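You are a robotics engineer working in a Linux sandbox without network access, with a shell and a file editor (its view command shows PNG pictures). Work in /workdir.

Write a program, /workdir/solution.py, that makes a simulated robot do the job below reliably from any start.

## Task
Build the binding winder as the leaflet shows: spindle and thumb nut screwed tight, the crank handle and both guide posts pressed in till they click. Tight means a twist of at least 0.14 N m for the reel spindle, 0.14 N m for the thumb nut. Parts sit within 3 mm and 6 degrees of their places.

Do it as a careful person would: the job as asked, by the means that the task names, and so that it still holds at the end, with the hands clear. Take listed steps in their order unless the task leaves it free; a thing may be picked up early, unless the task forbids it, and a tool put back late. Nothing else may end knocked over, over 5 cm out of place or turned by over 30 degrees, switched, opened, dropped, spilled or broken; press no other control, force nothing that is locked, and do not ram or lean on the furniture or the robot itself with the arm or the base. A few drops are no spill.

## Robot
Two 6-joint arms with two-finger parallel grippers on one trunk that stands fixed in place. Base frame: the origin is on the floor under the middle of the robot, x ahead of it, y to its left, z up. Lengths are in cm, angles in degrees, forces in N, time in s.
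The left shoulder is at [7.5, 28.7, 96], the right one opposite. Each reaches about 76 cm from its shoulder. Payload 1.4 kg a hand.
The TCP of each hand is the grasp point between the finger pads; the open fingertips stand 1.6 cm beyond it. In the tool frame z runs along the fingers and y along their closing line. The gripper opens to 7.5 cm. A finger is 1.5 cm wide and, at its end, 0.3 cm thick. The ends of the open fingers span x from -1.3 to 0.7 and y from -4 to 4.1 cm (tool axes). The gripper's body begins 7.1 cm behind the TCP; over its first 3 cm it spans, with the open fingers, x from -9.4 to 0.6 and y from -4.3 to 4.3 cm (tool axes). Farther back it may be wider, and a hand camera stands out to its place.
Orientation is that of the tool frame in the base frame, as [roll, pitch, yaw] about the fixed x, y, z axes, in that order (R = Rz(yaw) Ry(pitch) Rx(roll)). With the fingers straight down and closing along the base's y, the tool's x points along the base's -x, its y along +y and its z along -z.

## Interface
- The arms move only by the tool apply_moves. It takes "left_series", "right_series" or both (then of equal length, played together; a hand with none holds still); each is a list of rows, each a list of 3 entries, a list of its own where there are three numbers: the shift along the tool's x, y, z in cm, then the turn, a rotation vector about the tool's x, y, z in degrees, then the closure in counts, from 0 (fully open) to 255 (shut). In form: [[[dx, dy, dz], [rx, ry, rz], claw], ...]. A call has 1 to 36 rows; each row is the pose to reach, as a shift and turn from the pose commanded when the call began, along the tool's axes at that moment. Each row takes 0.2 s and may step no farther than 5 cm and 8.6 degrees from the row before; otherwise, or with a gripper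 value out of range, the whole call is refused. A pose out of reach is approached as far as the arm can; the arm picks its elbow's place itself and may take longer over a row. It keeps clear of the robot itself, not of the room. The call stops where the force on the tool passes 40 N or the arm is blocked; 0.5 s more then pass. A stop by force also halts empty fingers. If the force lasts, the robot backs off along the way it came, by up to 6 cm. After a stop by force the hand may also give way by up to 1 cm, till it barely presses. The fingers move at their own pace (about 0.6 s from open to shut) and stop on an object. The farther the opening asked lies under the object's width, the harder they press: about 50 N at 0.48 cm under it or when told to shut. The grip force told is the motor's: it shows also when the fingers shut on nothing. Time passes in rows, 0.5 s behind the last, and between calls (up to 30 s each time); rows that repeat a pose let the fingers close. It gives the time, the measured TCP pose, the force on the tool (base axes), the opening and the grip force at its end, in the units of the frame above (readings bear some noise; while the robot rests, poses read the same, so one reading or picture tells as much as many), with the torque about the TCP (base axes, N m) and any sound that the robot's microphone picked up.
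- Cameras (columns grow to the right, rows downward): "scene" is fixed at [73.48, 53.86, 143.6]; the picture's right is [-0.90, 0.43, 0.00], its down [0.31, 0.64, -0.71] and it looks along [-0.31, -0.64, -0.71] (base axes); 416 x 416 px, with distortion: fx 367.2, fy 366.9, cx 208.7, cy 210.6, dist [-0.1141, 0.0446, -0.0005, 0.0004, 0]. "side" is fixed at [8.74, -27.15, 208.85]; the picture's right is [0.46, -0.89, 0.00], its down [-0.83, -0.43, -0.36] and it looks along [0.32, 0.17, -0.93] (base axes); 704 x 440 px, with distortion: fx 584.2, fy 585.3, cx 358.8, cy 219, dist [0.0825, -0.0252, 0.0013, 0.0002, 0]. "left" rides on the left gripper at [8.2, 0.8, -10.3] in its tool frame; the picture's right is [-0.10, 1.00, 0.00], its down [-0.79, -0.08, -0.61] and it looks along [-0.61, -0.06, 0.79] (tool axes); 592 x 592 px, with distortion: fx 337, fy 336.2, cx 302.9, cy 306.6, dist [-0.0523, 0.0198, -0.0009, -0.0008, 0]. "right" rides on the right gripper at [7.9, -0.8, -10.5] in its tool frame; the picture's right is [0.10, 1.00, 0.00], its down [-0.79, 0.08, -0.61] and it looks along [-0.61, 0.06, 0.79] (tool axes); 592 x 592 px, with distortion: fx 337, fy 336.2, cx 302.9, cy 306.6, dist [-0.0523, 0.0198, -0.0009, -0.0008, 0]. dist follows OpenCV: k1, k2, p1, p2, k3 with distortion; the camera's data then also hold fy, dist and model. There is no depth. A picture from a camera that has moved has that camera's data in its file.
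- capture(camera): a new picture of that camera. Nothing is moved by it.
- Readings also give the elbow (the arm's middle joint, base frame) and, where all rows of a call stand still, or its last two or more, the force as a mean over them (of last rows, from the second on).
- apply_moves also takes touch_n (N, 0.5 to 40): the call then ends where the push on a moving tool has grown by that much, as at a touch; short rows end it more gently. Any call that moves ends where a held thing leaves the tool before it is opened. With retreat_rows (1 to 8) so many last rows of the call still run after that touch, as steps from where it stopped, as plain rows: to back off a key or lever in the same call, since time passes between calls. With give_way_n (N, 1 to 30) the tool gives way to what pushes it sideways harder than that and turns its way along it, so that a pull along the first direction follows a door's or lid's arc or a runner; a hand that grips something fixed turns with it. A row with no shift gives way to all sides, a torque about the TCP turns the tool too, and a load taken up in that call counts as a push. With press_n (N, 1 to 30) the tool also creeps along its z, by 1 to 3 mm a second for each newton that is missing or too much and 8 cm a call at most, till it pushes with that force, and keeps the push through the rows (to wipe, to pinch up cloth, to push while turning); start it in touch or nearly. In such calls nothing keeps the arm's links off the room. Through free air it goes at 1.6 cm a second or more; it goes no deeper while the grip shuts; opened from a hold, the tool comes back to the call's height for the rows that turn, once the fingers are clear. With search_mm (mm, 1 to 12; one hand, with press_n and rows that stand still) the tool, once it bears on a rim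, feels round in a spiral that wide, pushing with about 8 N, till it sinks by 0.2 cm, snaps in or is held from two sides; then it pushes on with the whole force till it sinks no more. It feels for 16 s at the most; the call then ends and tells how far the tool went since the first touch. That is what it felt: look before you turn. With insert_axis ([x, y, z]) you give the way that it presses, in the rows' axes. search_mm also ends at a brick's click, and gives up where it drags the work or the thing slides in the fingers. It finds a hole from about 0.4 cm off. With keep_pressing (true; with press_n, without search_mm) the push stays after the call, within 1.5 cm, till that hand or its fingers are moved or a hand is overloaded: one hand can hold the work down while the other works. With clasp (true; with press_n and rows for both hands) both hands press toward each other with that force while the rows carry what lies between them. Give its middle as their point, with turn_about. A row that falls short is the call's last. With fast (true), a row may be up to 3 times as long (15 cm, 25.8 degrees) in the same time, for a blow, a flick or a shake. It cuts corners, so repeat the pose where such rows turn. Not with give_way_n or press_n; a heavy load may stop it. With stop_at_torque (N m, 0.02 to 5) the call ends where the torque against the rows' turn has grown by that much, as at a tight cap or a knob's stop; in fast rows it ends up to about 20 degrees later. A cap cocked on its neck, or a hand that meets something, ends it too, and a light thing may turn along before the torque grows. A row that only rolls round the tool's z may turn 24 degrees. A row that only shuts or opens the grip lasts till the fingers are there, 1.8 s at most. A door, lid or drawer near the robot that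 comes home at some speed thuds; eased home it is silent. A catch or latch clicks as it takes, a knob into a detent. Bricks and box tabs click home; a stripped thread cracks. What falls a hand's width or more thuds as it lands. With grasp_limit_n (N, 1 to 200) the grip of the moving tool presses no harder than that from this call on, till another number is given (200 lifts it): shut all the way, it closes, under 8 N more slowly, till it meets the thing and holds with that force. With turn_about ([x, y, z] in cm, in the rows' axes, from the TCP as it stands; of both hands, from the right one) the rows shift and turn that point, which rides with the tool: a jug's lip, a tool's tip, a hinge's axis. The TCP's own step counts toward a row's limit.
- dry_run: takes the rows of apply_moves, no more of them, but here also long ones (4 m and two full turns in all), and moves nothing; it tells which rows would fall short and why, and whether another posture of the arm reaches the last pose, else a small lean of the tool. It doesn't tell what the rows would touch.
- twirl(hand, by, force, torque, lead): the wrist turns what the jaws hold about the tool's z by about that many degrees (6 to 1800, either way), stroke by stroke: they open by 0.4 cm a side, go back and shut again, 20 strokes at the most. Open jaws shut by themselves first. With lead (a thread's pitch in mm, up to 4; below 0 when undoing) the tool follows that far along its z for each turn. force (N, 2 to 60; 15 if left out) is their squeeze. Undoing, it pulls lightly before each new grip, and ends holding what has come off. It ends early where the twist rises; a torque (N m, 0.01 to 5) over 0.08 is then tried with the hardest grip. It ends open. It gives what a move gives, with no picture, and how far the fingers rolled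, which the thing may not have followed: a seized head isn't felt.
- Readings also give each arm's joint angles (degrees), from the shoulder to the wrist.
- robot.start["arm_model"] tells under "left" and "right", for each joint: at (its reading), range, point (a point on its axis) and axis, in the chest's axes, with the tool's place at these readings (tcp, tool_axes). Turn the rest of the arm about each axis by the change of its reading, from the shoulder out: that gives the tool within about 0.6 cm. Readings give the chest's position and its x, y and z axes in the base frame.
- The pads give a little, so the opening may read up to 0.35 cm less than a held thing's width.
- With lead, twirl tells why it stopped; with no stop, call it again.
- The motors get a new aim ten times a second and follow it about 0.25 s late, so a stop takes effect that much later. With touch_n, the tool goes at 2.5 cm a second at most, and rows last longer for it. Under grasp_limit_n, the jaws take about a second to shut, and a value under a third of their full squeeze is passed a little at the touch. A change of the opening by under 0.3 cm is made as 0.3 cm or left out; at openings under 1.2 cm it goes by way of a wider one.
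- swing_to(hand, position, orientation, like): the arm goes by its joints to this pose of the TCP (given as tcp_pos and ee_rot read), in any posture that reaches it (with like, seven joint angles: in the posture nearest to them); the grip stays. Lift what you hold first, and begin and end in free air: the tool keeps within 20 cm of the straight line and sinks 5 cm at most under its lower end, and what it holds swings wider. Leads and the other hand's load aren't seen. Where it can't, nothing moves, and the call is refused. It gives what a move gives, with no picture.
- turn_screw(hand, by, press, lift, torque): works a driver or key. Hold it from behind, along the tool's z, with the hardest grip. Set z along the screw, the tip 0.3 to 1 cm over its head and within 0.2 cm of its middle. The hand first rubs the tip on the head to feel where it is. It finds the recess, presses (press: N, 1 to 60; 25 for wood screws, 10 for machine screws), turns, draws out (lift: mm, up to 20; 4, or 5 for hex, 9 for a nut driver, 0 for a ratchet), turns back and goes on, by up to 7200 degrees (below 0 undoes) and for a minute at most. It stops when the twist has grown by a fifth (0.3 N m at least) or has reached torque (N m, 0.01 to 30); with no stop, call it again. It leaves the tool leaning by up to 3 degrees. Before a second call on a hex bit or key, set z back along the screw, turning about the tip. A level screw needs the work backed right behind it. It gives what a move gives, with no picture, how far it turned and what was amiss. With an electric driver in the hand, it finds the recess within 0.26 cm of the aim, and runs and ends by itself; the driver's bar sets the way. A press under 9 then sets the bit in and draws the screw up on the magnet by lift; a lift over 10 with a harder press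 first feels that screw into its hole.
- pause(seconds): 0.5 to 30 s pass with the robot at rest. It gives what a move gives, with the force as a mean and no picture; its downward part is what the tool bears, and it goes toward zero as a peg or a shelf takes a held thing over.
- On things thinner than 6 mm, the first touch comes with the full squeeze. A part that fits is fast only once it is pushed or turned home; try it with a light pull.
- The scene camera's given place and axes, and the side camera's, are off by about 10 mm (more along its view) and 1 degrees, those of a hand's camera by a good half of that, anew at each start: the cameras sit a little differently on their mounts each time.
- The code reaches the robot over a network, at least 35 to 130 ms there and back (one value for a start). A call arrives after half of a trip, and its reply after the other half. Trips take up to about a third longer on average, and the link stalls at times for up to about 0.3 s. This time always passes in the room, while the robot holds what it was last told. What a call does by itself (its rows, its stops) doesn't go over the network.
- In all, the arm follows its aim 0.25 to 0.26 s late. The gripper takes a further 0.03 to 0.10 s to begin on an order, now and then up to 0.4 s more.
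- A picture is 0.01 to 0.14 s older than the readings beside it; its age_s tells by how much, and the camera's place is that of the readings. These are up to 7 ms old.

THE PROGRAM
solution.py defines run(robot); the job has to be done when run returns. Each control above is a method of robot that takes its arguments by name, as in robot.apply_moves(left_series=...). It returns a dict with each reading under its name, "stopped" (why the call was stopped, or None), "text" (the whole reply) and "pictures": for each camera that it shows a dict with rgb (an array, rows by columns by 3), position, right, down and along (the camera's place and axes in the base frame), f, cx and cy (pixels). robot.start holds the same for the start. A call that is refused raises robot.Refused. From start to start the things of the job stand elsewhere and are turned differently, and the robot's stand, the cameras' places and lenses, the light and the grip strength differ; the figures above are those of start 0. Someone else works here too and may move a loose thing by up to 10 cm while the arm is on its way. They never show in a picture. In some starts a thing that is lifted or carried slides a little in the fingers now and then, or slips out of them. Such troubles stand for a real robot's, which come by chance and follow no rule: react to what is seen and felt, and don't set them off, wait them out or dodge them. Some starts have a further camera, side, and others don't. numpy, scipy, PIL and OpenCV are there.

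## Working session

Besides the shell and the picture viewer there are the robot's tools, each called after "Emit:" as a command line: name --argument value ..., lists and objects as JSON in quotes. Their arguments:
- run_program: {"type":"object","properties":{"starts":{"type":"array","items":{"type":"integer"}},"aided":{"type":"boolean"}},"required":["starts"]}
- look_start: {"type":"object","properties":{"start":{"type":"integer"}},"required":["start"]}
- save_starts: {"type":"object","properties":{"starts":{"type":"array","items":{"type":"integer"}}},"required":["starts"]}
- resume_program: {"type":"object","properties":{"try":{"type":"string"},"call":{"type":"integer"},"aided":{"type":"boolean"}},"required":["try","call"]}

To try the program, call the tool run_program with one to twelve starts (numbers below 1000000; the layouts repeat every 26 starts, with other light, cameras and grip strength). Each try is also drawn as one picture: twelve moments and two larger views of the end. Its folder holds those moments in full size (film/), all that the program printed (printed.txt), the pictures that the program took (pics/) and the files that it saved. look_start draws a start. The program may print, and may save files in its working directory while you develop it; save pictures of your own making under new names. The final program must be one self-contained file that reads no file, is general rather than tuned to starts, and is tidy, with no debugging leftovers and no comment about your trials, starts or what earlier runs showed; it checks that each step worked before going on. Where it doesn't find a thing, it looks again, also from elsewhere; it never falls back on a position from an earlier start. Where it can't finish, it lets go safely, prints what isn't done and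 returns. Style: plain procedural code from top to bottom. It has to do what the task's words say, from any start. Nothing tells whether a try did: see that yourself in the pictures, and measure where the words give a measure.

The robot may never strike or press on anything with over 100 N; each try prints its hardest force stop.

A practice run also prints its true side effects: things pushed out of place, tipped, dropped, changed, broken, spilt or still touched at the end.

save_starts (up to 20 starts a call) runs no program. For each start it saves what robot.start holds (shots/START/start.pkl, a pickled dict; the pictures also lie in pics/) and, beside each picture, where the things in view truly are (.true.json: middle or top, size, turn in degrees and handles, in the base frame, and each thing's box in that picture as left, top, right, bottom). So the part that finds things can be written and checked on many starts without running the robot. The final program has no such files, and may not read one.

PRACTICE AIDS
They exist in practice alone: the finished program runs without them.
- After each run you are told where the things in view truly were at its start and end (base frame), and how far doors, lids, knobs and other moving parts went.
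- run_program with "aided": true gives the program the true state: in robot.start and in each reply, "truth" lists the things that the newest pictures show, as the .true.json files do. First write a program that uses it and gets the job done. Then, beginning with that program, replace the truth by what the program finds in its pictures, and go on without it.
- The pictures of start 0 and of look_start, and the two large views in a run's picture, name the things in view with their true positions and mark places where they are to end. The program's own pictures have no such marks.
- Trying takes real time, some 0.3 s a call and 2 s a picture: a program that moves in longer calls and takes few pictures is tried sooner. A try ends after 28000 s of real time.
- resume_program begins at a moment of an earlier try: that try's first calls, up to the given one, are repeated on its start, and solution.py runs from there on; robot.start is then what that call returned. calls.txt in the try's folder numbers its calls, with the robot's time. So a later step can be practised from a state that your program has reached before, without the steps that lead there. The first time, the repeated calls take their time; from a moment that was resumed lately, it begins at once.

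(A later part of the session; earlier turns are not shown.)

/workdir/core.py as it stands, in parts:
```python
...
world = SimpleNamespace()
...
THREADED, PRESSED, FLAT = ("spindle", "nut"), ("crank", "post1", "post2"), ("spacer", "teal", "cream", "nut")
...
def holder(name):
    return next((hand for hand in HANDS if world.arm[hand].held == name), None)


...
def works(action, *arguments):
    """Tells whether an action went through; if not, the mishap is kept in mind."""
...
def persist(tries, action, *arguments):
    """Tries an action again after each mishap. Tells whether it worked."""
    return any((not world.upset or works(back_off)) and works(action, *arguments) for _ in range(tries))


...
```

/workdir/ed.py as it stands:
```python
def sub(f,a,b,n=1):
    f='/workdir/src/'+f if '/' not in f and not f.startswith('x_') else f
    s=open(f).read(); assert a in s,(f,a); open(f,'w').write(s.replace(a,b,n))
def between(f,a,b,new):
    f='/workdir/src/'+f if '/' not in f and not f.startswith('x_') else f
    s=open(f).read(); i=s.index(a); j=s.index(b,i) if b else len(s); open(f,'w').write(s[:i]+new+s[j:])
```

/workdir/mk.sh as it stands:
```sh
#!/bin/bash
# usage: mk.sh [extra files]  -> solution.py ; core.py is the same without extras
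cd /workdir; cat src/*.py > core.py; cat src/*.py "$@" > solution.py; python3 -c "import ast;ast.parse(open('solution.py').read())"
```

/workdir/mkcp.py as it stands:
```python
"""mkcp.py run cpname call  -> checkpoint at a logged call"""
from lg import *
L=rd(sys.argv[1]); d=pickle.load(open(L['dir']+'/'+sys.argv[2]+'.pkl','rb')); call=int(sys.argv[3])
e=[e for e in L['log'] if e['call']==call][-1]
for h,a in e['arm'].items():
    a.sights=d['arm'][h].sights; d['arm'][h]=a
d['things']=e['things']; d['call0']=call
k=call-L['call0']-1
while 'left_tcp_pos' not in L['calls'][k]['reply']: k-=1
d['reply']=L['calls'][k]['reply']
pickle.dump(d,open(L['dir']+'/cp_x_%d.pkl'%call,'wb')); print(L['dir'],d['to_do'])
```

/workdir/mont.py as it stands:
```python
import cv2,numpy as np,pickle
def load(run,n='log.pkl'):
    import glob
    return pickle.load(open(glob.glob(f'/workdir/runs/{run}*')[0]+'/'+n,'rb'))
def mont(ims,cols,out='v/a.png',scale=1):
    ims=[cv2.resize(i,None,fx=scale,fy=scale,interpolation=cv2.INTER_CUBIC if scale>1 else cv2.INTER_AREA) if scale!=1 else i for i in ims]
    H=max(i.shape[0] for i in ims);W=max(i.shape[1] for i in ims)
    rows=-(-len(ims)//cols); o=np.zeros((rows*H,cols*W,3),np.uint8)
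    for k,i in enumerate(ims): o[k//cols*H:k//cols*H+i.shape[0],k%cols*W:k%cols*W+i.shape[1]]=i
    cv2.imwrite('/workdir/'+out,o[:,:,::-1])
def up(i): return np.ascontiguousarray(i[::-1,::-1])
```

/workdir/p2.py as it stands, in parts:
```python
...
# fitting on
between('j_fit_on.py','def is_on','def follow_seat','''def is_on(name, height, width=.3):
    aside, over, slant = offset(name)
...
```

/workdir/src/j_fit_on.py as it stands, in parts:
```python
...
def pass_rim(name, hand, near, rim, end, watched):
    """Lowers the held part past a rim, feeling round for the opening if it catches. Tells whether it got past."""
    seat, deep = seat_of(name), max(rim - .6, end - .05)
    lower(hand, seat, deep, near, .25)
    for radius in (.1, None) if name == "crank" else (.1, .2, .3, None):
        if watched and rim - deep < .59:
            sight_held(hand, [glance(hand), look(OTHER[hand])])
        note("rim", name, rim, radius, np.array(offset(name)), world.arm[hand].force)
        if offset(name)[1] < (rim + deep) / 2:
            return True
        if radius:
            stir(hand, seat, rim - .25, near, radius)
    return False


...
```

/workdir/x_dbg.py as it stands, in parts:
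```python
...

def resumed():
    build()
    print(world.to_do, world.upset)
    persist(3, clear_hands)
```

```bash
cd /workdir; python3 lg.py 041_68 t 48 140 guess,base,carrier,stroke
```

```text
52 confirm spindle .56 [8.32 .6 -.52 -.1 -.07 .08] T(66.9 -18.2 75.5 19 98)
52 find_in spindle .56 T(66.9 -18.2 75.5 19 98)
52 plan spindle right 135.00 4.00 2.80 False 10.31
54 approach spindle .68 True [-.03 -.06 -.42 .03 .08 -.03] T(66.9 -18.2 75.5 19 98)
56 at spindle [.22 -.12 .13 -.01 -.02 -.05]
59 sight spindle .00 .90 [-.32 -.89 -.31 -.03 -.02 .06] 1.09 T(66.5 -18.2 78.6 43 98)
61 sight spindle .00 .87 [-.12 2.99 -.12 -.03 .03 .03] 1.09 T(43.4 14.5 78.5 83 99)
62 down spindle .30 [-.06 -.16 .02 .02 .01 .12] T(43.6 14.3 75.9 94 96)
68 confirm spindle .68 [-9.9 -6.04 -.28 -.05 .1 -.05] T(43.5 14.4 75.5 97 98)
68 plan spindle left 75.00 4.00 2.80 True 1.85
71 approach spindle .51 True [.07 -.12 .07 -.05 -.01 -.02] T(43.5 14.4 75.5 97 98)
74 at spindle [.05 .65 .05 -.13 .04 -.07]
77 sight spindle .00 .55 [-.05 -.38 .18 -.04 -.02 .05] 1.09 T(43.3 15.1 77.7 101 97)
80 sight spindle .00 .50 [-.04 5.34 .17 4.05 .06 .74] 1.13 T(56.7 -2.5 83.8 138 0)
84 sight spindle .00 .61 [.08 -4.6 -.34 .16 -.02 -.1] 1.09 T(55.2 -2.8 83.9 137 1)
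96 home spindle [.08 1.66 2.22] T(55.4 -2.6 84.8 138 1)
97 rim spindle 1.35 .10 [.14 1.16 .95] [-4.1 1.7 2.3] T(55.6 -2.6 84.4 138 0)
98 rim spindle 1.35 .20 [.08 .99 .18] [-3.5 3.3 2.2] T(55.6 -2.5 84.4 138 1)
105 inspect spindle .37 [. -2.78 .21] T(64.7 -0.5 77.0 79 113)
105 TROUBLE spindle the spindle is not on its place T(64.7 -0.5 77.0 79 113)
113 confirm base .86 [-.02 .02 .01 -.01 . .] T(55.5 1.8 76.3 -94 0)
115 confirm block 1.00 [.01 -.01 -.12 .03 .01 -.02] T(43.2 -21.5 75.2 -90 0)
119 inspect spindle .37 [. -2.78 .19] T(64.7 -0.5 77.0 79 113)
121 confirm spindle .20 [-. -. -. -.03 .15 .] T(64.7 -0.5 77.0 79 113)
121 find_in spindle .63 T(64.7 -0.5 77.0 79 113)
125 confirm spindle .72 [1.28 .21 -.83 .14 -.06 -.01] T(64.7 -0.5 77.0 79 113)
125 plan spindle right 150.00 1.15 5.20 False 12.95
128 approach spindle .52 True [-.03 -.16 -.36 -.06 .13 -.03] T(64.7 -0.5 77.0 79 113)
130 at spindle [-.07 -.04 -.12 .01 .01 -.03]
133 sight spindle .00 .86 [-.08 -.1 -.05 -.03 -.02 .08] 3.51 T(64.1 -1.1 78.2 77 115)
135 sight spindle .00 .90 [.12 -.1 .07 -.08 .01 .06] 3.51 T(43.2 26.9 78.3 173 99)
136 down spindle .30 [.03 .13 .17 -.11 .06 .04] T(43.1 26.9 75.5 174 98)
```

```bash
cd /workdir; python3 - <<'EOF'
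from ed import *
sub('j_fit_on.py','if watched and rim - deep < .59:','if watched and name in (*THREADED, "crank"):')
sub('x_dbg.py','''def resumed():
''','''def resumed():
    if holder(world.to_do[0]):
        print(persist(7, do_step, world.to_do[0]), world.upset)
        return
''')
EOF
python3 mkcp.py 040_68 cp_spindle_48 78; sed -i "s#^RESUME = .*#RESUME = '040_start68/cp_x_78'#" x_dbg.py; ./mk.sh x_dbg.py
```

```text
/workdir/runs/040_start68/ ['spindle', 'spacer', 'teal', 'roll', 'cream', 'nut', 'crank', 'post1', 'post2']
```

Emit:
resume_program --try "040_start68" --call 78 --aided true

```text
start 68: the program ran to its end; ended at 664 s after 139 calls; force stops 0; side effects: none; picture: runs/042_start68/film.png
truly, at the start (base frame, cm): spacer ring middle [48.5, 32.1, 74.7], turned -48.0 degrees; teal reel flange middle [65.1, 33.0, 75.1], turned -107.0 degrees; pink binding roll middle [37.6, 1.8, 77.2], turned -169.0 degrees; cream reel flange middle [59.1, -31.9, 75.5], turned 96.0 degrees; reel spindle middle [66.9, -18.2, 75.5], turned 19.0 degrees; thumb nut middle [36.4, -12.2, 75.0], turned 104.0 degrees; crank handle middle [37.0, -7.5, 75.1], turned 166.0 degrees; guide post middle [43.2, -17.3, 80.3], turned -90.0 degrees; guide post middle [43.2, -21.5, 80.3], turned -90.0 degrees; blue class mat middle [53.2, 2.0, 74.1], turned -90.0 degrees; winder base middle [56.7, 2.0, 76.3], turned -90.0 degrees; post block middle [43.2, -21.5, 75.2], turned -90.0 degrees
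truly, at the end (base frame, cm): spacer ring middle [48.5, 32.1, 74.7], turned -48.0 degrees; teal reel flange middle [65.1, 33.0, 75.1], turned -107.0 degrees; pink binding roll middle [37.6, 1.8, 77.2], turned -169.0 degrees; cream reel flange middle [59.1, -31.9, 75.5], turned 96.0 degrees; reel spindle middle [56.7, -2.7, 83.1], turned 115.0 degrees; thumb nut middle [36.4, -12.2, 75.0], turned 104.0 degrees; crank handle middle [37.0, -7.5, 75.1], turned 166.0 degrees; guide post middle [43.2, -17.3, 80.3], turned -90.0 degrees; guide post middle [43.2, -21.5, 80.3], turned -90.0 degrees; winder base middle [56.7, 1.8, 76.3], turned -90.0 degrees; blue class mat middle [53.2, 2.0, 74.1], turned -90.0 degrees; post block middle [43.2, -21.5, 75.2], turned -90.0 degrees; leaflet middle [83.6, -0.6, 87.3], turned -90.0 degrees
True None
```

```bash
cd /workdir; python3 lg.py 042_68 t 48 240 guess,base,carrier,stroke
```

```text
pics 16 15
81 sight spindle .00 .66 [.05 -2.62 -.45 -.07 -.04 .3] 1.09 T(56.7 -2.4 87.1 111 2)
85 sight spindle .00 .58 [. -.07 -.02 .12 -. -.18] 1.09 T(56.6 -2.4 85.5 111 1)
88 home spindle [.06 1.66 .57] T(56.7 -2.4 84.9 111 1)
91 sight spindle .00 .51 [-.1 -1.65 .7 -.3 .08 -.1] 1.09 T(56.6 -2.5 84.3 111 1)
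91 rim spindle 1.35 .10 [.04 1.29 2.15] [-4.1 1.6 2.1] T(56.6 -2.5 84.3 111 1)
94 sight spindle .00 .61 [-.04 -.23 .27 -.03 .02 .23] 1.09 T(56.8 -2.5 83.8 111 0)
94 rim spindle 1.35 .20 [.12 .78 .65] [-3.1 2.1 1.3] T(56.8 -2.5 83.8 111 0)
100 inspect spindle .68 [.05 .85 .53] T(56.8 -2.5 83.8 111 0)
100 strokes spindle right 55.00 1.20 120.00 -2215.00 T(56.8 -2.5 83.8 111 0)
103 approach spindle .61 True [.07 -.12 . -.02 .06 .01] T(56.8 -2.5 83.8 111 0)
195 inspect spindle .78 [.03 .11 .58] T(56.7 -2.7 83.1 123 0)
195 strokes spindle right 55.00 3.60 20.00 -18 T(56.7 -2.7 83.1 123 0)
198 approach spindle .70 True [.33 .23 .01 .03 .02 .01] T(56.7 -2.7 83.1 123 0)
209 firm spindle -3 .13 .11 T(56.7 -2.7 83.1 121 0)
210 firm spindle -6 .08 .26 T(56.7 -2.7 83.1 118 0)
211 firm spindle -9 .06 .24 T(56.7 -2.7 83.1 115 0)
217 inspect spindle .79 [.05 .09 .54] T(56.7 -2.7 83.1 115 0)
```

```bash
cd /workdir; python3 - <<'EOF'
from ed import *
sub('x_dbg.py','''        print(persist(7''','''        works(check_grips)
        print(persist(7''')
EOF
python3 mkcp.py 040_68 cp_spindle_48 81; sed -i "s#^RESUME = .*#RESUME = '040_start68/cp_x_81'#" x_dbg.py; ./mk.sh x_dbg.py
```

```text
/workdir/runs/040_start68/ ['spindle', 'spacer', 'teal', 'roll', 'cream', 'nut', 'crank', 'post1', 'post2']
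```

Emit:
resume_program --try "040_start68" --call 81 --aided true

```text
start 68: the program ran to its end; ended at 689 s after 143 calls; force stops 0; side effects: none; picture: runs/043_start68/film.png
truly, at the start (base frame, cm): spacer ring middle [48.5, 32.1, 74.7], turned -48.0 degrees; teal reel flange middle [65.1, 33.0, 75.1], turned -107.0 degrees; pink binding roll middle [37.6, 1.8, 77.2], turned -169.0 degrees; cream reel flange middle [59.1, -31.9, 75.5], turned 96.0 degrees; reel spindle middle [66.9, -18.2, 75.5], turned 19.0 degrees; thumb nut middle [36.4, -12.2, 75.0], turned 104.0 degrees; crank handle middle [37.0, -7.5, 75.1], turned 166.0 degrees; guide post middle [43.2, -17.3, 80.3], turned -90.0 degrees; guide post middle [43.2, -21.5, 80.3], turned -90.0 degrees; blue class mat middle [53.2, 2.0, 74.1], turned -90.0 degrees; winder base middle [56.7, 2.0, 76.3], turned -90.0 degrees; post block middle [43.2, -21.5, 75.2], turned -90.0 degrees
truly, at the end (base frame, cm): spacer ring middle [48.5, 32.1, 74.7], turned -48.0 degrees; teal reel flange middle [65.1, 33.0, 75.1], turned -107.0 degrees; pink binding roll middle [37.6, 1.8, 77.2], turned -169.0 degrees; cream reel flange middle [59.1, -31.9, 75.5], turned 96.0 degrees; reel spindle middle [56.4, -2.5, 83.1], turned 113.0 degrees; thumb nut middle [36.4, -12.2, 75.0], turned 104.0 degrees; crank handle middle [37.0, -7.5, 75.1], turned 166.0 degrees; guide post middle [43.2, -17.3, 80.3], turned -90.0 degrees; guide post middle [43.2, -21.5, 80.3], turned -90.0 degrees; winder base middle [56.5, 2.0, 76.3], turned -91.0 degrees; blue class mat middle [53.2, 2.1, 74.1], turned -90.0 degrees; post block middle [43.2, -21.5, 75.2], turned -90.0 degrees; leaflet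 middle [83.6, -0.6, 87.3], turned -90.0 degrees
81  the spindle slid to its thin end  
True None
```

```bash
cd /workdir; python3 lg.py 043_68 t 48 260 guess,base,carrier,stroke
```

```text
pics 20 19
81 TROUBLE the spindle slid to its thin end T(66.9 -18.2 75.5 19 98)
86 sight spindle .00 .53 [-.05 .72 .46 -4.84 .09 -.86] 1.09 T(56.5 -2.3 90.3 107 1)
89 confirm base .90 [.05 -.05 .02 .01 .01 .] T(56.7 2.0 76.3 -90 0)
91 confirm block 1.00 [. -.01 -.07 .03 .02 -.02] T(43.2 -21.5 75.2 -90 0)
94 sight spindle .00 .56 [.01 .82 -.07 .1 -.01 .01] 1.09 T(56.7 -2.3 86.3 107 0)
98 sight spindle .00 .53 [-.05 1.1 .61 -.02 .05 -.1] 1.09 T(56.4 -2.4 84.8 107 0)
100 home spindle [.11 1.83 .96] T(56.7 -2.6 85.0 107 2)
103 sight spindle .00 .51 [-. .97 .01 . -. -.11] 1.09 T(56.6 -2.5 84.3 107 2)
103 rim spindle 1.35 .10 [.09 1.12 .29] [-5.4 3.8 2.9] T(56.6 -2.5 84.3 107 2)
106 sight spindle .00 .58 [.03 .07 -.6 .09 -.04 -.02] 1.09 T(56.5 -2.4 83.8 105 0)
106 rim spindle 1.35 .20 [.17 .56 .48] [-1.5 1.5 1.] T(56.5 -2.4 83.8 105 0)
112 inspect spindle .70 [.04 .84 .52] T(56.5 -2.4 83.8 105 0)
112 strokes spindle right 55.00 1.20 120.00 -2215.00 T(56.5 -2.4 83.8 105 0)
115 approach spindle .65 True [.11 -.21 .01 -. .05 .01] T(56.5 -2.4 83.8 105 0)
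204 inspect spindle .77 [.03 .12 .41] T(56.4 -2.5 83.1 119 0)
204 strokes spindle right 55.00 3.60 20.00 -18 T(56.4 -2.5 83.1 119 0)
207 approach spindle .68 True [.25 .16 .01 .03 .02 -.] T(56.4 -2.5 83.1 119 0)
217 firm spindle -3 .12 .15 T(56.4 -2.5 83.1 116 0)
218 firm spindle -6 .02 .31 T(56.4 -2.5 83.1 113 0)
224 inspect spindle .79 [.06 .09 .65] T(56.4 -2.5 83.1 113 0)
```

```bash
cd /workdir; sed -i "s#^RESUME = .*#RESUME = None#" x_dbg.py; ./mk.sh x_dbg.py; python3 mkfinal.py; rm -rf old/src_v7; cp -r src old/src_v7; df -h /workdir | tail -1; du -sh runs
```

```text
unused top set()
attrs never read set()
[] 2271 164
/dev/vda        252G  8.9G   73G  11% /
7.4G	runs
```

Emit:
run_program --starts '[75,77,78,79,80,81,82,83,84,85,86,87]' --aided true

```text
start 75: the program ran to its end; ended at 1550 s after 559 calls; force stops 0; side effects: none; picture: runs/044_start75/film.png
truly, at the start (base frame, cm): spacer ring middle [59.9, 24.6, 74.7], turned 160.0 degrees; teal reel flange middle [60.4, 35.8, 75.1], turned -83.0 degrees; pink binding roll middle [39.5, 6.3, 77.2], turned 166.0 degrees; cream reel flange middle [51.2, -23.5, 75.5], turned -90.0 degrees; reel spindle middle [40.8, -31.6, 75.3], turned 159.0 degrees; thumb nut middle [56.2, -9.8, 75.0], turned 124.0 degrees; crank handle middle [43.1, -10.1, 75.1], turned -132.0 degrees; guide post middle [38.2, -12.3, 80.3], turned -90.0 degrees; guide post middle [38.2, -16.5, 80.3], turned -90.0 degrees; post block middle [38.2, -16.5, 75.2], turned -90.0 degrees; blue class mat middle [48.2, 7.0, 74.1], turned -90.0 degrees; winder base middle [51.7, 7.0, 76.3], turned -90.0 degrees
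truly, at the end (base frame, cm): spacer ring middle [51.6, 2.5, 79.5], turned 130.0 degrees; teal reel flange middle [51.6, 2.5, 80.7], turned -124.0 degrees; pink binding roll middle [51.6, 2.5, 83.2], turned 164.0 degrees; cream reel flange middle [51.6, 2.5, 86.5], turned -90.0 degrees; thumb nut middle [51.5, 2.5, 88.6], turned 139.0 degrees; crank handle middle [51.6, -2.0, 88.5], turned -177.0 degrees; guide post middle [54.1, 13.0, 81.4], turned -50.0 degrees; guide post middle [49.2, 17.0, 81.4], turned -60.0 degrees; post block middle [38.2, -16.5, 75.2], turned -90.0 degrees
The winder is built.

start 77: the program ran to its end; ended at 1789 s after 642 calls; force stops 0; side effects: none; picture: runs/044_start77/film.png
truly, at the start (base frame, cm): spacer ring middle [53.0, 29.7, 74.7], turned -106.0 degrees; teal reel flange middle [64.2, 29.5, 75.1], turned -90.0 degrees; pink binding roll middle [44.7, 13.3, 77.2], turned 5.0 degrees; cream reel flange middle [54.3, -25.8, 75.5], turned 176.0 degrees; reel spindle middle [68.0, -16.3, 75.4], turned -45.0 degrees; thumb nut middle [42.8, 7.0, 75.0], turned -63.0 degrees; crank handle middle [42.6, -33.7, 74.9], turned -174.0 degrees; guide post middle [43.2, -12.3, 80.3], turned -90.0 degrees; guide post middle [43.2, -16.5, 80.3], turned -90.0 degrees; blue class mat middle [53.2, 7.0, 74.1], turned -90.0 degrees; winder base middle [56.7, 7.0, 76.3], turned -90.0 degrees; post block middle [43.2, -16.5, 75.2], turned -90.0 degrees
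truly, at the end (base frame, cm): spacer ring middle [56.2, 2.4, 79.5], turned -110.0 degrees; teal reel flange middle [56.3, 2.4, 80.7], turned -125.0 degrees; pink binding roll middle [56.3, 2.4, 83.2], turned -9.0 degrees; cream reel flange middle [56.2, 2.3, 86.5], turned -93.0 degrees; reel spindle middle [56.3, 2.4, 83.1], turned -172.0 degrees; thumb nut middle [56.3, 2.4, 88.6], turned -75.0 degrees; crank handle middle [56.0, -2.2, 88.5], turned 32.0 degrees; guide post middle [54.2, 16.9, 81.4], turned -51.0 degrees; guide post middle [59.1, 12.8, 81.4], turned -41.0 degrees
343 nut the nut slipped out of the fingers  
The winder is built.

start 78: the program ran to its end; ended at 1664 s after 603 calls; force stops 0; side effects: none; picture: runs/044_start78/film.png
truly, at the start (base frame, cm): spacer ring middle [41.7, 9.8, 74.7], turned 157.0 degrees; teal reel flange middle [59.2, 19.8, 75.1], turned 157.0 degrees; pink binding roll middle [38.8, -3.5, 77.2], turned -11.0 degrees; cream reel flange middle [56.2, -33.5, 75.5], turned -90.0 degrees; reel spindle middle [68.9, -13.8, 75.5], turned 94.0 degrees; thumb nut middle [48.7, -21.5, 75.0], turned -66.0 degrees; crank handle middle [58.6, -24.5, 75.1], turned -58.0 degrees; guide post middle [43.2, -22.3, 80.3], turned -90.0 degrees; guide post middle [43.2, -26.5, 80.3], turned -90.0 degrees; post block middle [43.2, -26.5, 75.2], turned -90.0 degrees; blue class mat middle [53.2, -3.0, 74.1], turned -90.0 degrees; winder base middle [56.7, -3.0, 76.3], turned -90.0 degrees
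truly, at the end (base frame, cm): spacer ring middle [56.6, -7.6, 79.5], turned 145.0 degrees; teal reel flange middle [56.6, -7.6, 80.7], turned 125.0 degrees; pink binding roll middle [56.6, -7.6, 83.2], turned -24.0 degrees; cream reel flange middle [56.5, -7.7, 86.5], turned -89.0 degrees; reel spindle middle [56.6, -7.7, 83.1], turned 152.0 degrees; thumb nut middle [56.6, -7.7, 88.6], turned 130.0 degrees; crank handle middle [56.6, -12.2, 88.5], turned -99.0 degrees; guide post middle [59.2, 2.8, 81.4], turned -70.0 degrees; guide post middle [54.2, 6.8, 81.4], turned -61.0 degrees; post block middle [43.3, -26.5, 75.2], turned -90.0 degrees
The winder is built.

start 79: the program ran to its end; ended at 1635 s after 609 calls; force stops 0; side effects: none; picture: runs/044_start79/film.png
truly, at the start (base frame, cm): spacer ring middle [34.4, 23.0, 74.7], turned 103.0 degrees; teal reel flange middle [58.9, 27.2, 75.1], turned -105.0 degrees; pink binding roll middle [34.3, 13.1, 77.2], turned -12.0 degrees; cream reel flange middle [47.9, -29.4, 75.5], turned -174.0 degrees; reel spindle middle [65.9, 1.6, 75.3], turned 22.0 degrees; thumb nut middle [55.9, -14.6, 75.0], turned -11.0 degrees; crank handle middle [30.9, -32.1, 75.1], turned -88.0 degrees; guide post middle [38.2, -17.3, 80.3], turned -90.0 degrees; guide post middle [38.2, -21.5, 80.3], turned -90.0 degrees; post block middle [38.2, -21.5, 75.2], turned -90.0 degrees; blue class mat middle [48.2, 2.0, 74.1], turned -90.0 degrees; winder base middle [51.7, 2.0, 76.3], turned -90.0 degrees
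truly, at the end (base frame, cm): spacer ring middle [51.6, -2.6, 79.5], turned 132.0 degrees; teal reel flange middle [51.7, -2.5, 80.7], turned -136.0 degrees; pink binding roll middle [51.7, -2.6, 83.2], turned -30.0 degrees; cream reel flange middle [51.7, -2.5, 86.5], turned -91.0 degrees; reel spindle middle [51.7, -2.6, 83.1], turned 169.0 degrees; thumb nut middle [51.7, -2.6, 88.6], turned -3.0 degrees; crank handle middle [51.7, -7.0, 88.5], turned -149.0 degrees; guide post middle [54.2, 7.9, 81.4], turned -59.0 degrees; guide post middle [49.2, 11.9, 81.4], turned -53.0 degrees; post block middle [38.4, -21.3, 75.2], turned -90.0 degrees
The winder is built.

start 80: the program ran to its end; ended at 1653 s after 583 calls; force stops 0; side effects: none; picture: runs/044_start80/film.png
truly, at the start (base frame, cm): spacer ring middle [43.2, 27.2, 74.7], turned -109.0 degrees; teal reel flange middle [60.7, 32.2, 75.1], turned 62.0 degrees; pink binding roll middle [44.5, 4.2, 77.2], turned 160.0 degrees; cream reel flange middle [63.8, -23.9, 75.5], turned -110.0 degrees; reel spindle middle [42.1, -18.5, 75.5], turned -65.0 degrees; thumb nut middle [72.0, -10.6, 75.0], turned -109.0 degrees; crank handle middle [47.8, -25.8, 75.1], turned 162.0 degrees; guide post middle [48.2, -12.3, 80.3], turned -90.0 degrees; guide post middle [48.2, -16.5, 80.3], turned -90.0 degrees; blue class mat middle [58.2, 7.0, 74.1], turned -90.0 degrees; winder base middle [61.7, 7.0, 76.3], turned -90.0 degrees; post block middle [48.2, -16.5, 75.2], turned -90.0 degrees
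truly, at the end (base frame, cm): spacer ring middle [61.6, 2.5, 79.5], turned -138.0 degrees; teal reel flange middle [61.7, 2.6, 80.7], turned 33.0 degrees; pink binding roll middle [61.7, 2.5, 83.2], turned 174.0 degrees; cream reel flange middle [61.7, 2.6, 86.5], turned -90.0 degrees; reel spindle middle [61.6, 2.5, 83.1], turned -145.0 degrees; thumb nut middle [61.6, 2.5, 88.6], turned -94.0 degrees; crank handle middle [61.7, -1.9, 88.5], turned 171.0 degrees; guide post middle [64.2, 13.0, 81.4], turned -66.0 degrees; guide post middle [59.2, 17.0, 81.4], turned -49.0 degrees
The winder is built.

start 81: the program ran to its end; ended at 1739 s after 622 calls; force stops 0; side effects: none; picture: runs/044_start81/film.png
truly, at the start (base frame, cm): spacer ring middle [35.5, 32.1, 74.7], turned 69.0 degrees; teal reel flange middle [56.4, 33.4, 75.1], turned -95.0 degrees; pink binding roll middle [44.4, 6.1, 77.2], turned 74.0 degrees; cream reel flange middle [56.2, -23.5, 75.5], turned -90.0 degrees; reel spindle middle [68.0, -5.4, 75.5], turned -21.0 degrees; thumb nut middle [37.8, -27.3, 75.0], turned -121.0 degrees; crank handle middle [33.3, -11.8, 74.8], turned -140.0 degrees; guide post middle [43.2, -12.3, 80.3], turned -90.0 degrees; guide post middle [43.2, -16.5, 80.3], turned -90.0 degrees; blue class mat middle [53.2, 7.0, 74.1], turned -90.0 degrees; winder base middle [56.7, 7.0, 76.3], turned -90.0 degrees; post block middle [43.2, -16.5, 75.2], turned -90.0 degrees
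truly, at the end (base frame, cm): spacer ring middle [54.5, 2.4, 79.5], turned -31.0 degrees; teal reel flange middle [54.5, 2.5, 80.7], turned -146.0 degrees; pink binding roll middle [54.5, 2.5, 83.2], turned 64.0 degrees; cream reel flange middle [54.5, 2.4, 86.5], turned -101.0 degrees; reel spindle middle [54.5, 2.5, 83.1], turned 160.0 degrees; thumb nut middle [54.5, 2.5, 88.6], turned -82.0 degrees; crank handle middle [53.6, -2.0, 88.5], turned -135.0 degrees; guide post middle [54.2, 17.2, 81.4], turned -43.0 degrees; guide post middle [58.6, 12.5, 81.4], turned -38.0 degrees
The winder is built.

start 82: the program ran to its end; ended at 1550 s after 553 calls; force stops 0; side effects: none; picture: runs/044_start82/film.png
truly, at the start (base frame, cm): spacer ring middle [26.0, -0.4, 74.7], turned -116.0 degrees; teal reel flange middle [56.9, 28.6, 75.1], turned 18.0 degrees; pink binding roll middle [34.6, 25.5, 77.2], turned 101.0 degrees; cream reel flange middle [44.5, -34.2, 75.5], turned 178.0 degrees; reel spindle middle [39.8, -22.8, 75.5], turned -42.0 degrees; thumb nut middle [31.9, 3.3, 75.0], turned -172.0 degrees; crank handle middle [34.8, -3.6, 75.1], turned -147.0 degrees; guide post middle [33.2, -22.3, 80.3], turned -90.0 degrees; guide post middle [33.2, -26.5, 80.3], turned -90.0 degrees; post block middle [33.2, -26.5, 75.2], turned -90.0 degrees; blue class mat middle [43.2, -3.0, 74.1], turned -90.0 degrees; winder base middle [46.7, -3.0, 76.3], turned -90.0 degrees
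truly, at the end (base frame, cm): spacer ring middle [46.6, -7.5, 79.5], turned -72.0 degrees; teal reel flange middle [46.7, -7.5, 80.7], turned -28.0 degrees; pink binding roll middle [46.6, -7.6, 83.2], turned 86.0 degrees; cream reel flange middle [46.6, -7.6, 86.5], turned -92.0 degrees; reel spindle middle [46.6, -7.5, 83.1], turned -117.0 degrees; thumb nut middle [46.6, -7.5, 88.6], turned 169.0 degrees; crank handle middle [46.4, -12.1, 88.5], turned -161.0 degrees; guide post middle [49.2, 3.0, 81.4], turned -60.0 degrees; guide post middle [44.2, 7.0, 81.4], turned -51.0 degrees; post block middle [33.4, -26.5, 75.2], turned -90.0 degrees
The winder is built.

start 83: the program ran to its end; ended at 1681 s after 573 calls; force stops 0; side effects: none; picture: runs/044_start83/film.png
truly, at the start (base frame, cm): spacer ring middle [29.3, 3.8, 74.7], turned 177.0 degrees; teal reel flange middle [52.9, 28.3, 75.1], turned -131.0 degrees; pink binding roll middle [32.2, 24.0, 77.2], turned -44.0 degrees; cream reel flange middle [44.0, -33.6, 75.5], turned 162.0 degrees; reel spindle middle [56.9, -26.0, 75.5], turned -58.0 degrees; thumb nut middle [25.0, -19.1, 75.0], turned -108.0 degrees; crank handle middle [58.2, -19.5, 75.1], turned -49.0 degrees; guide post middle [33.2, -22.3, 80.3], turned -90.0 degrees; guide post middle [33.2, -26.5, 80.3], turned -90.0 degrees; blue class mat middle [43.2, -3.0, 74.1], turned -90.0 degrees; winder base middle [46.7, -3.0, 76.3], turned -90.0 degrees; post block middle [33.2, -26.5, 75.2], turned -90.0 degrees
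truly, at the end (base frame, cm): spacer ring middle [46.5, -7.6, 79.5], turned 129.0 degrees; teal reel flange middle [46.5, -7.6, 80.7], turned -179.0 degrees; pink binding roll middle [46.5, -7.5, 83.2], turned -81.0 degrees; cream reel flange middle [46.5, -7.6, 86.5], turned -91.0 degrees; reel spindle middle [46.5, -7.6, 83.1], turned -117.0 degrees; thumb nut middle [46.5, -7.6, 88.6], turned -15.0 degrees; crank handle middle [46.4, -12.1, 88.5], turned -141.0 degrees; guide post middle [49.1, 2.9, 81.4], turned -61.0 degrees; guide post middle [44.2, 6.9, 81.4], turned -61.0 degrees; post block middle [33.4, -26.5, 75.2], turned -91.0 degrees
The winder is built.

start 84: the program ran to its end; ended at 1687 s after 624 calls; force stops 0; side effects: none; picture: runs/044_start84/film.png
truly, at the start (base frame, cm): spacer ring middle [31.8, 0.8, 74.7], turned 173.0 degrees; teal reel flange middle [55.7, 29.3, 75.1], turned 81.0 degrees; pink binding roll middle [33.0, 15.2, 77.2], turned 54.0 degrees; cream reel flange middle [49.9, -26.6, 75.5], turned 94.0 degrees; reel spindle middle [61.8, -18.1, 75.5], turned 43.0 degrees; thumb nut middle [63.1, 2.0, 75.0], turned -118.0 degrees; crank handle middle [34.5, -21.5, 75.7], turned -153.0 degrees; guide post middle [38.2, -12.3, 80.3], turned -90.0 degrees; guide post middle [38.2, -16.5, 80.3], turned -90.0 degrees; post block middle [38.2, -16.5, 75.2], turned -90.0 degrees; blue class mat middle [48.2, 7.0, 74.1], turned -90.0 degrees; winder base middle [51.7, 7.0, 76.3], turned -90.0 degrees
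truly, at the end (base frame, cm): spacer ring middle [51.6, 2.4, 79.5], turned 160.0 degrees; teal reel flange middle [51.6, 2.6, 80.7], turned 38.0 degrees; pink binding roll middle [51.6, 2.5, 83.2], turned 34.0 degrees; cream reel flange middle [51.5, 2.4, 86.5], turned -92.0 degrees; reel spindle middle [51.6, 2.5, 83.1], turned -71.0 degrees; thumb nut middle [51.6, 2.5, 88.6], turned -154.0 degrees; crank handle middle [51.4, -2.1, 88.5], turned -81.0 degrees; guide post middle [54.1, 13.0, 81.4], turned -49.0 degrees; guide post middle [49.2, 17.0, 81.4], turned -49.0 degrees; post block middle [38.2, -16.4, 75.2], turned -89.0 degrees
52 nut the nut is no longer where it was  
The winder is built.

start 85: the program ran to its end; ended at 1804 s after 663 calls; force stops 0; side effects: none; picture: runs/044_start85/film.png
truly, at the start (base frame, cm): spacer ring middle [42.3, 19.4, 74.7], turned -127.0 degrees; teal reel flange middle [59.5, 30.3, 75.1], turned -151.0 degrees; pink binding roll middle [43.4, 35.8, 77.2], turned 53.0 degrees; cream reel flange middle [54.7, -22.5, 75.5], turned -109.0 degrees; reel spindle middle [43.9, 0.6, 75.5], turned 169.0 degrees; thumb nut middle [60.2, -11.0, 75.0], turned 24.0 degrees; crank handle middle [36.3, -27.1, 75.1], turned 165.0 degrees; guide post middle [43.2, -12.3, 80.3], turned -90.0 degrees; guide post middle [43.2, -16.5, 80.3], turned -90.0 degrees; blue class mat middle [53.2, 7.0, 74.1], turned -90.0 degrees; winder base middle [56.7, 7.0, 76.3], turned -90.0 degrees; post block middle [43.2, -16.5, 75.2], turned -90.0 degrees
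truly, at the end (base frame, cm): spacer ring middle [55.9, 2.5, 79.5], turned -155.0 degrees; teal reel flange middle [55.9, 2.5, 80.7], turned 153.0 degrees; pink binding roll middle [55.9, 2.5, 83.2], turned 6.0 degrees; cream reel flange middle [55.9, 2.5, 86.5], turned -95.0 degrees; thumb nut middle [55.9, 2.4, 88.6], turned -9.0 degrees; crank handle middle [55.5, -2.0, 88.5], turned -170.0 degrees; guide post middle [58.9, 12.8, 81.4], turned -50.0 degrees; guide post middle [54.1, 17.0, 81.4], turned -46.0 degrees; post block middle [43.3, -16.4, 75.2], turned -90.0 degrees
296 cream the cream slipped out of the fingers  
The winder is built.

start 86: the program ran to its end; ended at 1700 s after 620 calls; force stops 0; side effects: none; picture: runs/044_start86/film.png
truly, at the start (base frame, cm): spacer ring middle [42.3, -2.1, 74.7], turned -3.0 degrees; teal reel flange middle [63.9, 23.5, 75.1], turned 19.0 degrees; pink binding roll middle [42.8, 12.1, 77.2], turned 139.0 degrees; cream reel flange middle [60.1, -31.9, 75.5], turned 95.0 degrees; reel spindle middle [51.4, -17.3, 75.5], turned 17.0 degrees; thumb nut middle [66.7, -7.5, 75.0], turned 93.0 degrees; crank handle middle [48.7, -26.0, 75.1], turned 153.0 degrees; guide post middle [43.2, -17.3, 80.3], turned -90.0 degrees; guide post middle [43.2, -21.5, 80.3], turned -90.0 degrees; post block middle [43.2, -21.5, 75.2], turned -90.0 degrees; blue class mat middle [53.2, 2.0, 74.1], turned -90.0 degrees; winder base middle [56.7, 2.0, 76.3], turned -90.0 degrees
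truly, at the end (base frame, cm): spacer ring middle [56.7, -2.5, 79.5], turned -14.0 degrees; teal reel flange middle [56.7, -2.5, 80.7], turned -2.0 degrees; pink binding roll middle [56.6, -2.5, 83.2], turned 118.0 degrees; cream reel flange middle [56.7, -2.5, 86.5], turned -92.0 degrees; reel spindle middle [56.7, -2.6, 83.1], turned -119.0 degrees; thumb nut middle [56.7, -2.6, 88.6], turned 128.0 degrees; crank handle middle [56.6, -7.0, 88.5], turned -151.0 degrees; guide post middle [59.2, 7.9, 81.4], turned -60.0 degrees; guide post middle [54.2, 11.9, 81.4], turned -60.0 degrees; post block middle [43.2, -21.3, 75.2], turned -90.0 degrees
The winder is built.

start 87: the program ran to its end; ended at 2061 s after 814 calls; force stops 0; side effects: none; picture: runs/044_start87/film.png
truly, at the start (base frame, cm): spacer ring middle [49.2, 17.5, 74.7], turned -104.0 degrees; teal reel flange middle [72.8, 35.2, 75.1], turned -74.0 degrees; pink binding roll middle [49.2, 33.0, 77.2], turned 117.0 degrees; cream reel flange middle [67.1, -22.1, 75.5], turned -156.0 degrees; reel spindle middle [49.2, 10.4, 75.5], turned 166.0 degrees; thumb nut middle [47.1, -12.7, 75.0], turned -160.0 degrees; crank handle middle [47.0, -20.7, 75.2], turned 21.0 degrees; guide post middle [53.2, -12.3, 80.3], turned -90.0 degrees; guide post middle [53.2, -16.5, 80.3], turned -90.0 degrees; blue class mat middle [63.2, 7.0, 74.1], turned -90.0 degrees; winder base middle [66.7, 7.0, 76.3], turned -90.0 degrees; post block middle [53.2, -16.5, 75.2], turned -90.0 degrees
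truly, at the end (base frame, cm): spacer ring middle [66.7, 2.6, 79.5], turned -97.0 degrees; teal reel flange middle [66.7, 2.6, 80.7], turned -164.0 degrees; pink binding roll middle [66.7, 2.6, 83.2], turned 96.0 degrees; cream reel flange middle [66.7, 2.6, 86.5], turned -93.0 degrees; reel spindle middle [66.7, 2.6, 83.1], turned -131.0 degrees; thumb nut middle [66.7, 2.6, 88.6], turned -121.0 degrees; crank handle middle [66.4, -1.9, 88.5], turned -128.0 degrees; guide post middle [64.2, 17.1, 81.4], turned -71.0 degrees; guide post middle [69.2, 13.1, 81.4], turned -99.0 degrees
271 teal the left hand is held back  
273 left the left hand is held back  
291 teal no hand gets at the teal  
456 nut the left hand is held back  
The winder is built.
```

```bash
cd /workdir && ls && wc -l src/* && python3 lg.py 044_87 t 245 330 guess
```

```text
body.py
cal1.pkl
cal1.py
cal2.py
cal3.pkl
cal3.py
core.py
dbg.py
dims.py
ed.py
ev.py
final.py
jq.py
kin.py
lg.py
lib0.py
mk.sh
mkcp.py
mkfinal.py
mont.py
o1.txt
o2.txt
o_028_3.pkl
o_029_14.pkl
old
p1.py
p2.py
p3.py
pics
plot.py
r29.sh
replay.py
rt.py
runs
sh.py
shots
solution.py
src
st.py
start0
sv.py
t1.py
t10.py
t11.py
t12.py
t13.py
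t14.py
t15.py
t16.py
t17.py
t18.py
t19.py
t2.py
t20.py
t21.py
t22.py
t23.py
t24.py
t25.py
t26.py
t27.py
t28.py
t29.py
t29b.py
t3.py
t30.py
t31.py
t32.py
t33.py
t34.py
t35.py
t36.py
t37.py
t38.py
t39.py
t4.py
t40.py
t41.py
t42.py
t43.py
t44.py
t45.py
t46.py
t5.py
t6.py
t7.py
t8.py
t9.py
tr.py
v
vis.py
x_dbg.py
x_e.py
x_survey.py
   110 src/a_head.py
   318 src/b_arm.py
   135 src/c_shapes.py
   216 src/d_grid.py
   132 src/e_fit.py
   186 src/f_space.py
   361 src/g_survey.py
   220 src/h_plan.py
   185 src/i_act.py
   159 src/j_fit_on.py
   106 src/k_screw.py
   171 src/l_main.py
  2299 total
245 rim spacer 10.05 .10 [.09 9.43 .16] [.5 . 2.5] T(66.5 2.5 89.1 -102 3)
246 rim spacer 8.85 .10 [.17 8.47 .41] [.7 -.6 3.4] T(66.6 2.4 88.1 -102 3)
258 base .85 [. -. -.03 .01 -.02 .] [True, True]
258 inspect spacer .90 [.02 -.04 .65] T(66.6 2.5 79.5 -94 0)
258 DONE spacer T(66.6 2.5 79.5 -94 0)
260 confirm teal .83 [-.02 -.01 -.03 .02 -.06 -.02] T(72.8 35.2 75.1 -74 0)
260 plan teal left 55.00 1.30 4.70 True 4.65
263 approach teal .70 True [-.05 -.2 . .01 -.03 -.01] T(72.8 35.2 75.1 -74 0)
265 at teal [-.12 .07 -.07 .07 .02 .08]
268 sight teal .00 .62 [.03 1.36 -.05 .13 -.02 .08] 3.00 T(72.4 34.9 76.8 -74 1)
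270 sight teal .00 .64 [.21 -.3 -.31 -.04 -.05 .04] 3.00 T(66.6 2.1 92.9 -95 2)
271 TROUBLE teal the left hand is held back T(66.9 2.5 92.7 -95 3)
273 TROUBLE left the left hand is held back
279 confirm base .67 [-. -.03 .09 -.02 .02 -.] T(66.6 7.0 76.3 -90 0)
281 confirm block 1.00 [.01 -.01 -.05 . -. -.02] T(53.2 -16.5 75.2 -90 0)
285 base .80 [. -. -.12 .04 -.01 .] [True, True]
285 inspect teal .37 [. -5.65 .1] T(63.9 3.3 82.7 -92 74)
287 confirm teal 0 [. . . . . .] T(63.9 3.3 82.7 -92 74)
287 find_in teal .48 T(63.9 3.3 82.7 -92 74)
291 confirm teal .09 [7.5 4.26 4.98 .22 -.24 .03] T(63.9 3.3 82.7 -92 74)
291 find_in teal .75 T(63.9 3.3 82.7 -92 74)
291 TROUBLE teal no hand gets at the teal T(63.9 3.3 82.7 -92 74)
299 confirm base .79 [-.02 -. .09 -.04 .02 -.] T(66.6 7.0 76.3 -90 0)
301 confirm block 1.00 [.01 -.01 -.01 .02 -. -.01] T(53.2 -16.5 75.2 -90 0)
305 base .91 [. -. .12 .03 -. .] [True, True]
305 inspect teal .37 [. -5.65 .1] T(63.9 3.3 82.7 -92 74)
307 confirm teal 0 [. . . . . .] T(63.9 3.3 82.7 -92 74)
307 find_in teal .47 T(63.9 3.3 82.7 -92 74)
311 confirm teal .13 [10.19 6.42 4.11 .29 -.33 -.01] T(63.9 3.3 82.7 -92 74)
311 find_in teal .64 T(63.9 3.3 82.7 -92 74)
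311 plan teal right 60.00 1.28 4.70 True 11.69
314 approach teal .60 True [.03 .22 -.17 -.07 .08 .01] T(63.9 3.3 82.7 -92 74)
317 at teal [.27 -.17 .13 -.05 -.06 -.05]
320 sight teal .00 .70 [-.67 .54 1.17 .03 .05 -.01] 3.06 T(62.3 0.2 86.2 -93 74)
323 sight teal .00 .75 [.13 -.05 -.23 .01 . .02] 3.06 T(66.7 2.4 92.5 -161 1)
327 sight teal .00 .76 [-.01 -.13 .02 -.07 -.13 .09] 3.06 T(66.6 2.5 90.6 -161 0)
327 base 1.00 [-. -. .01 -.01 -.01 -.] [True, True]
329 home teal [.03 9.44 .49] T(66.5 2.6 90.1 -161 0)
330 rim teal 9.15 .10 [.15 8.47 .18] [.5 .5 1.7] T(66.4 2.5 89.4 -161 0)
```

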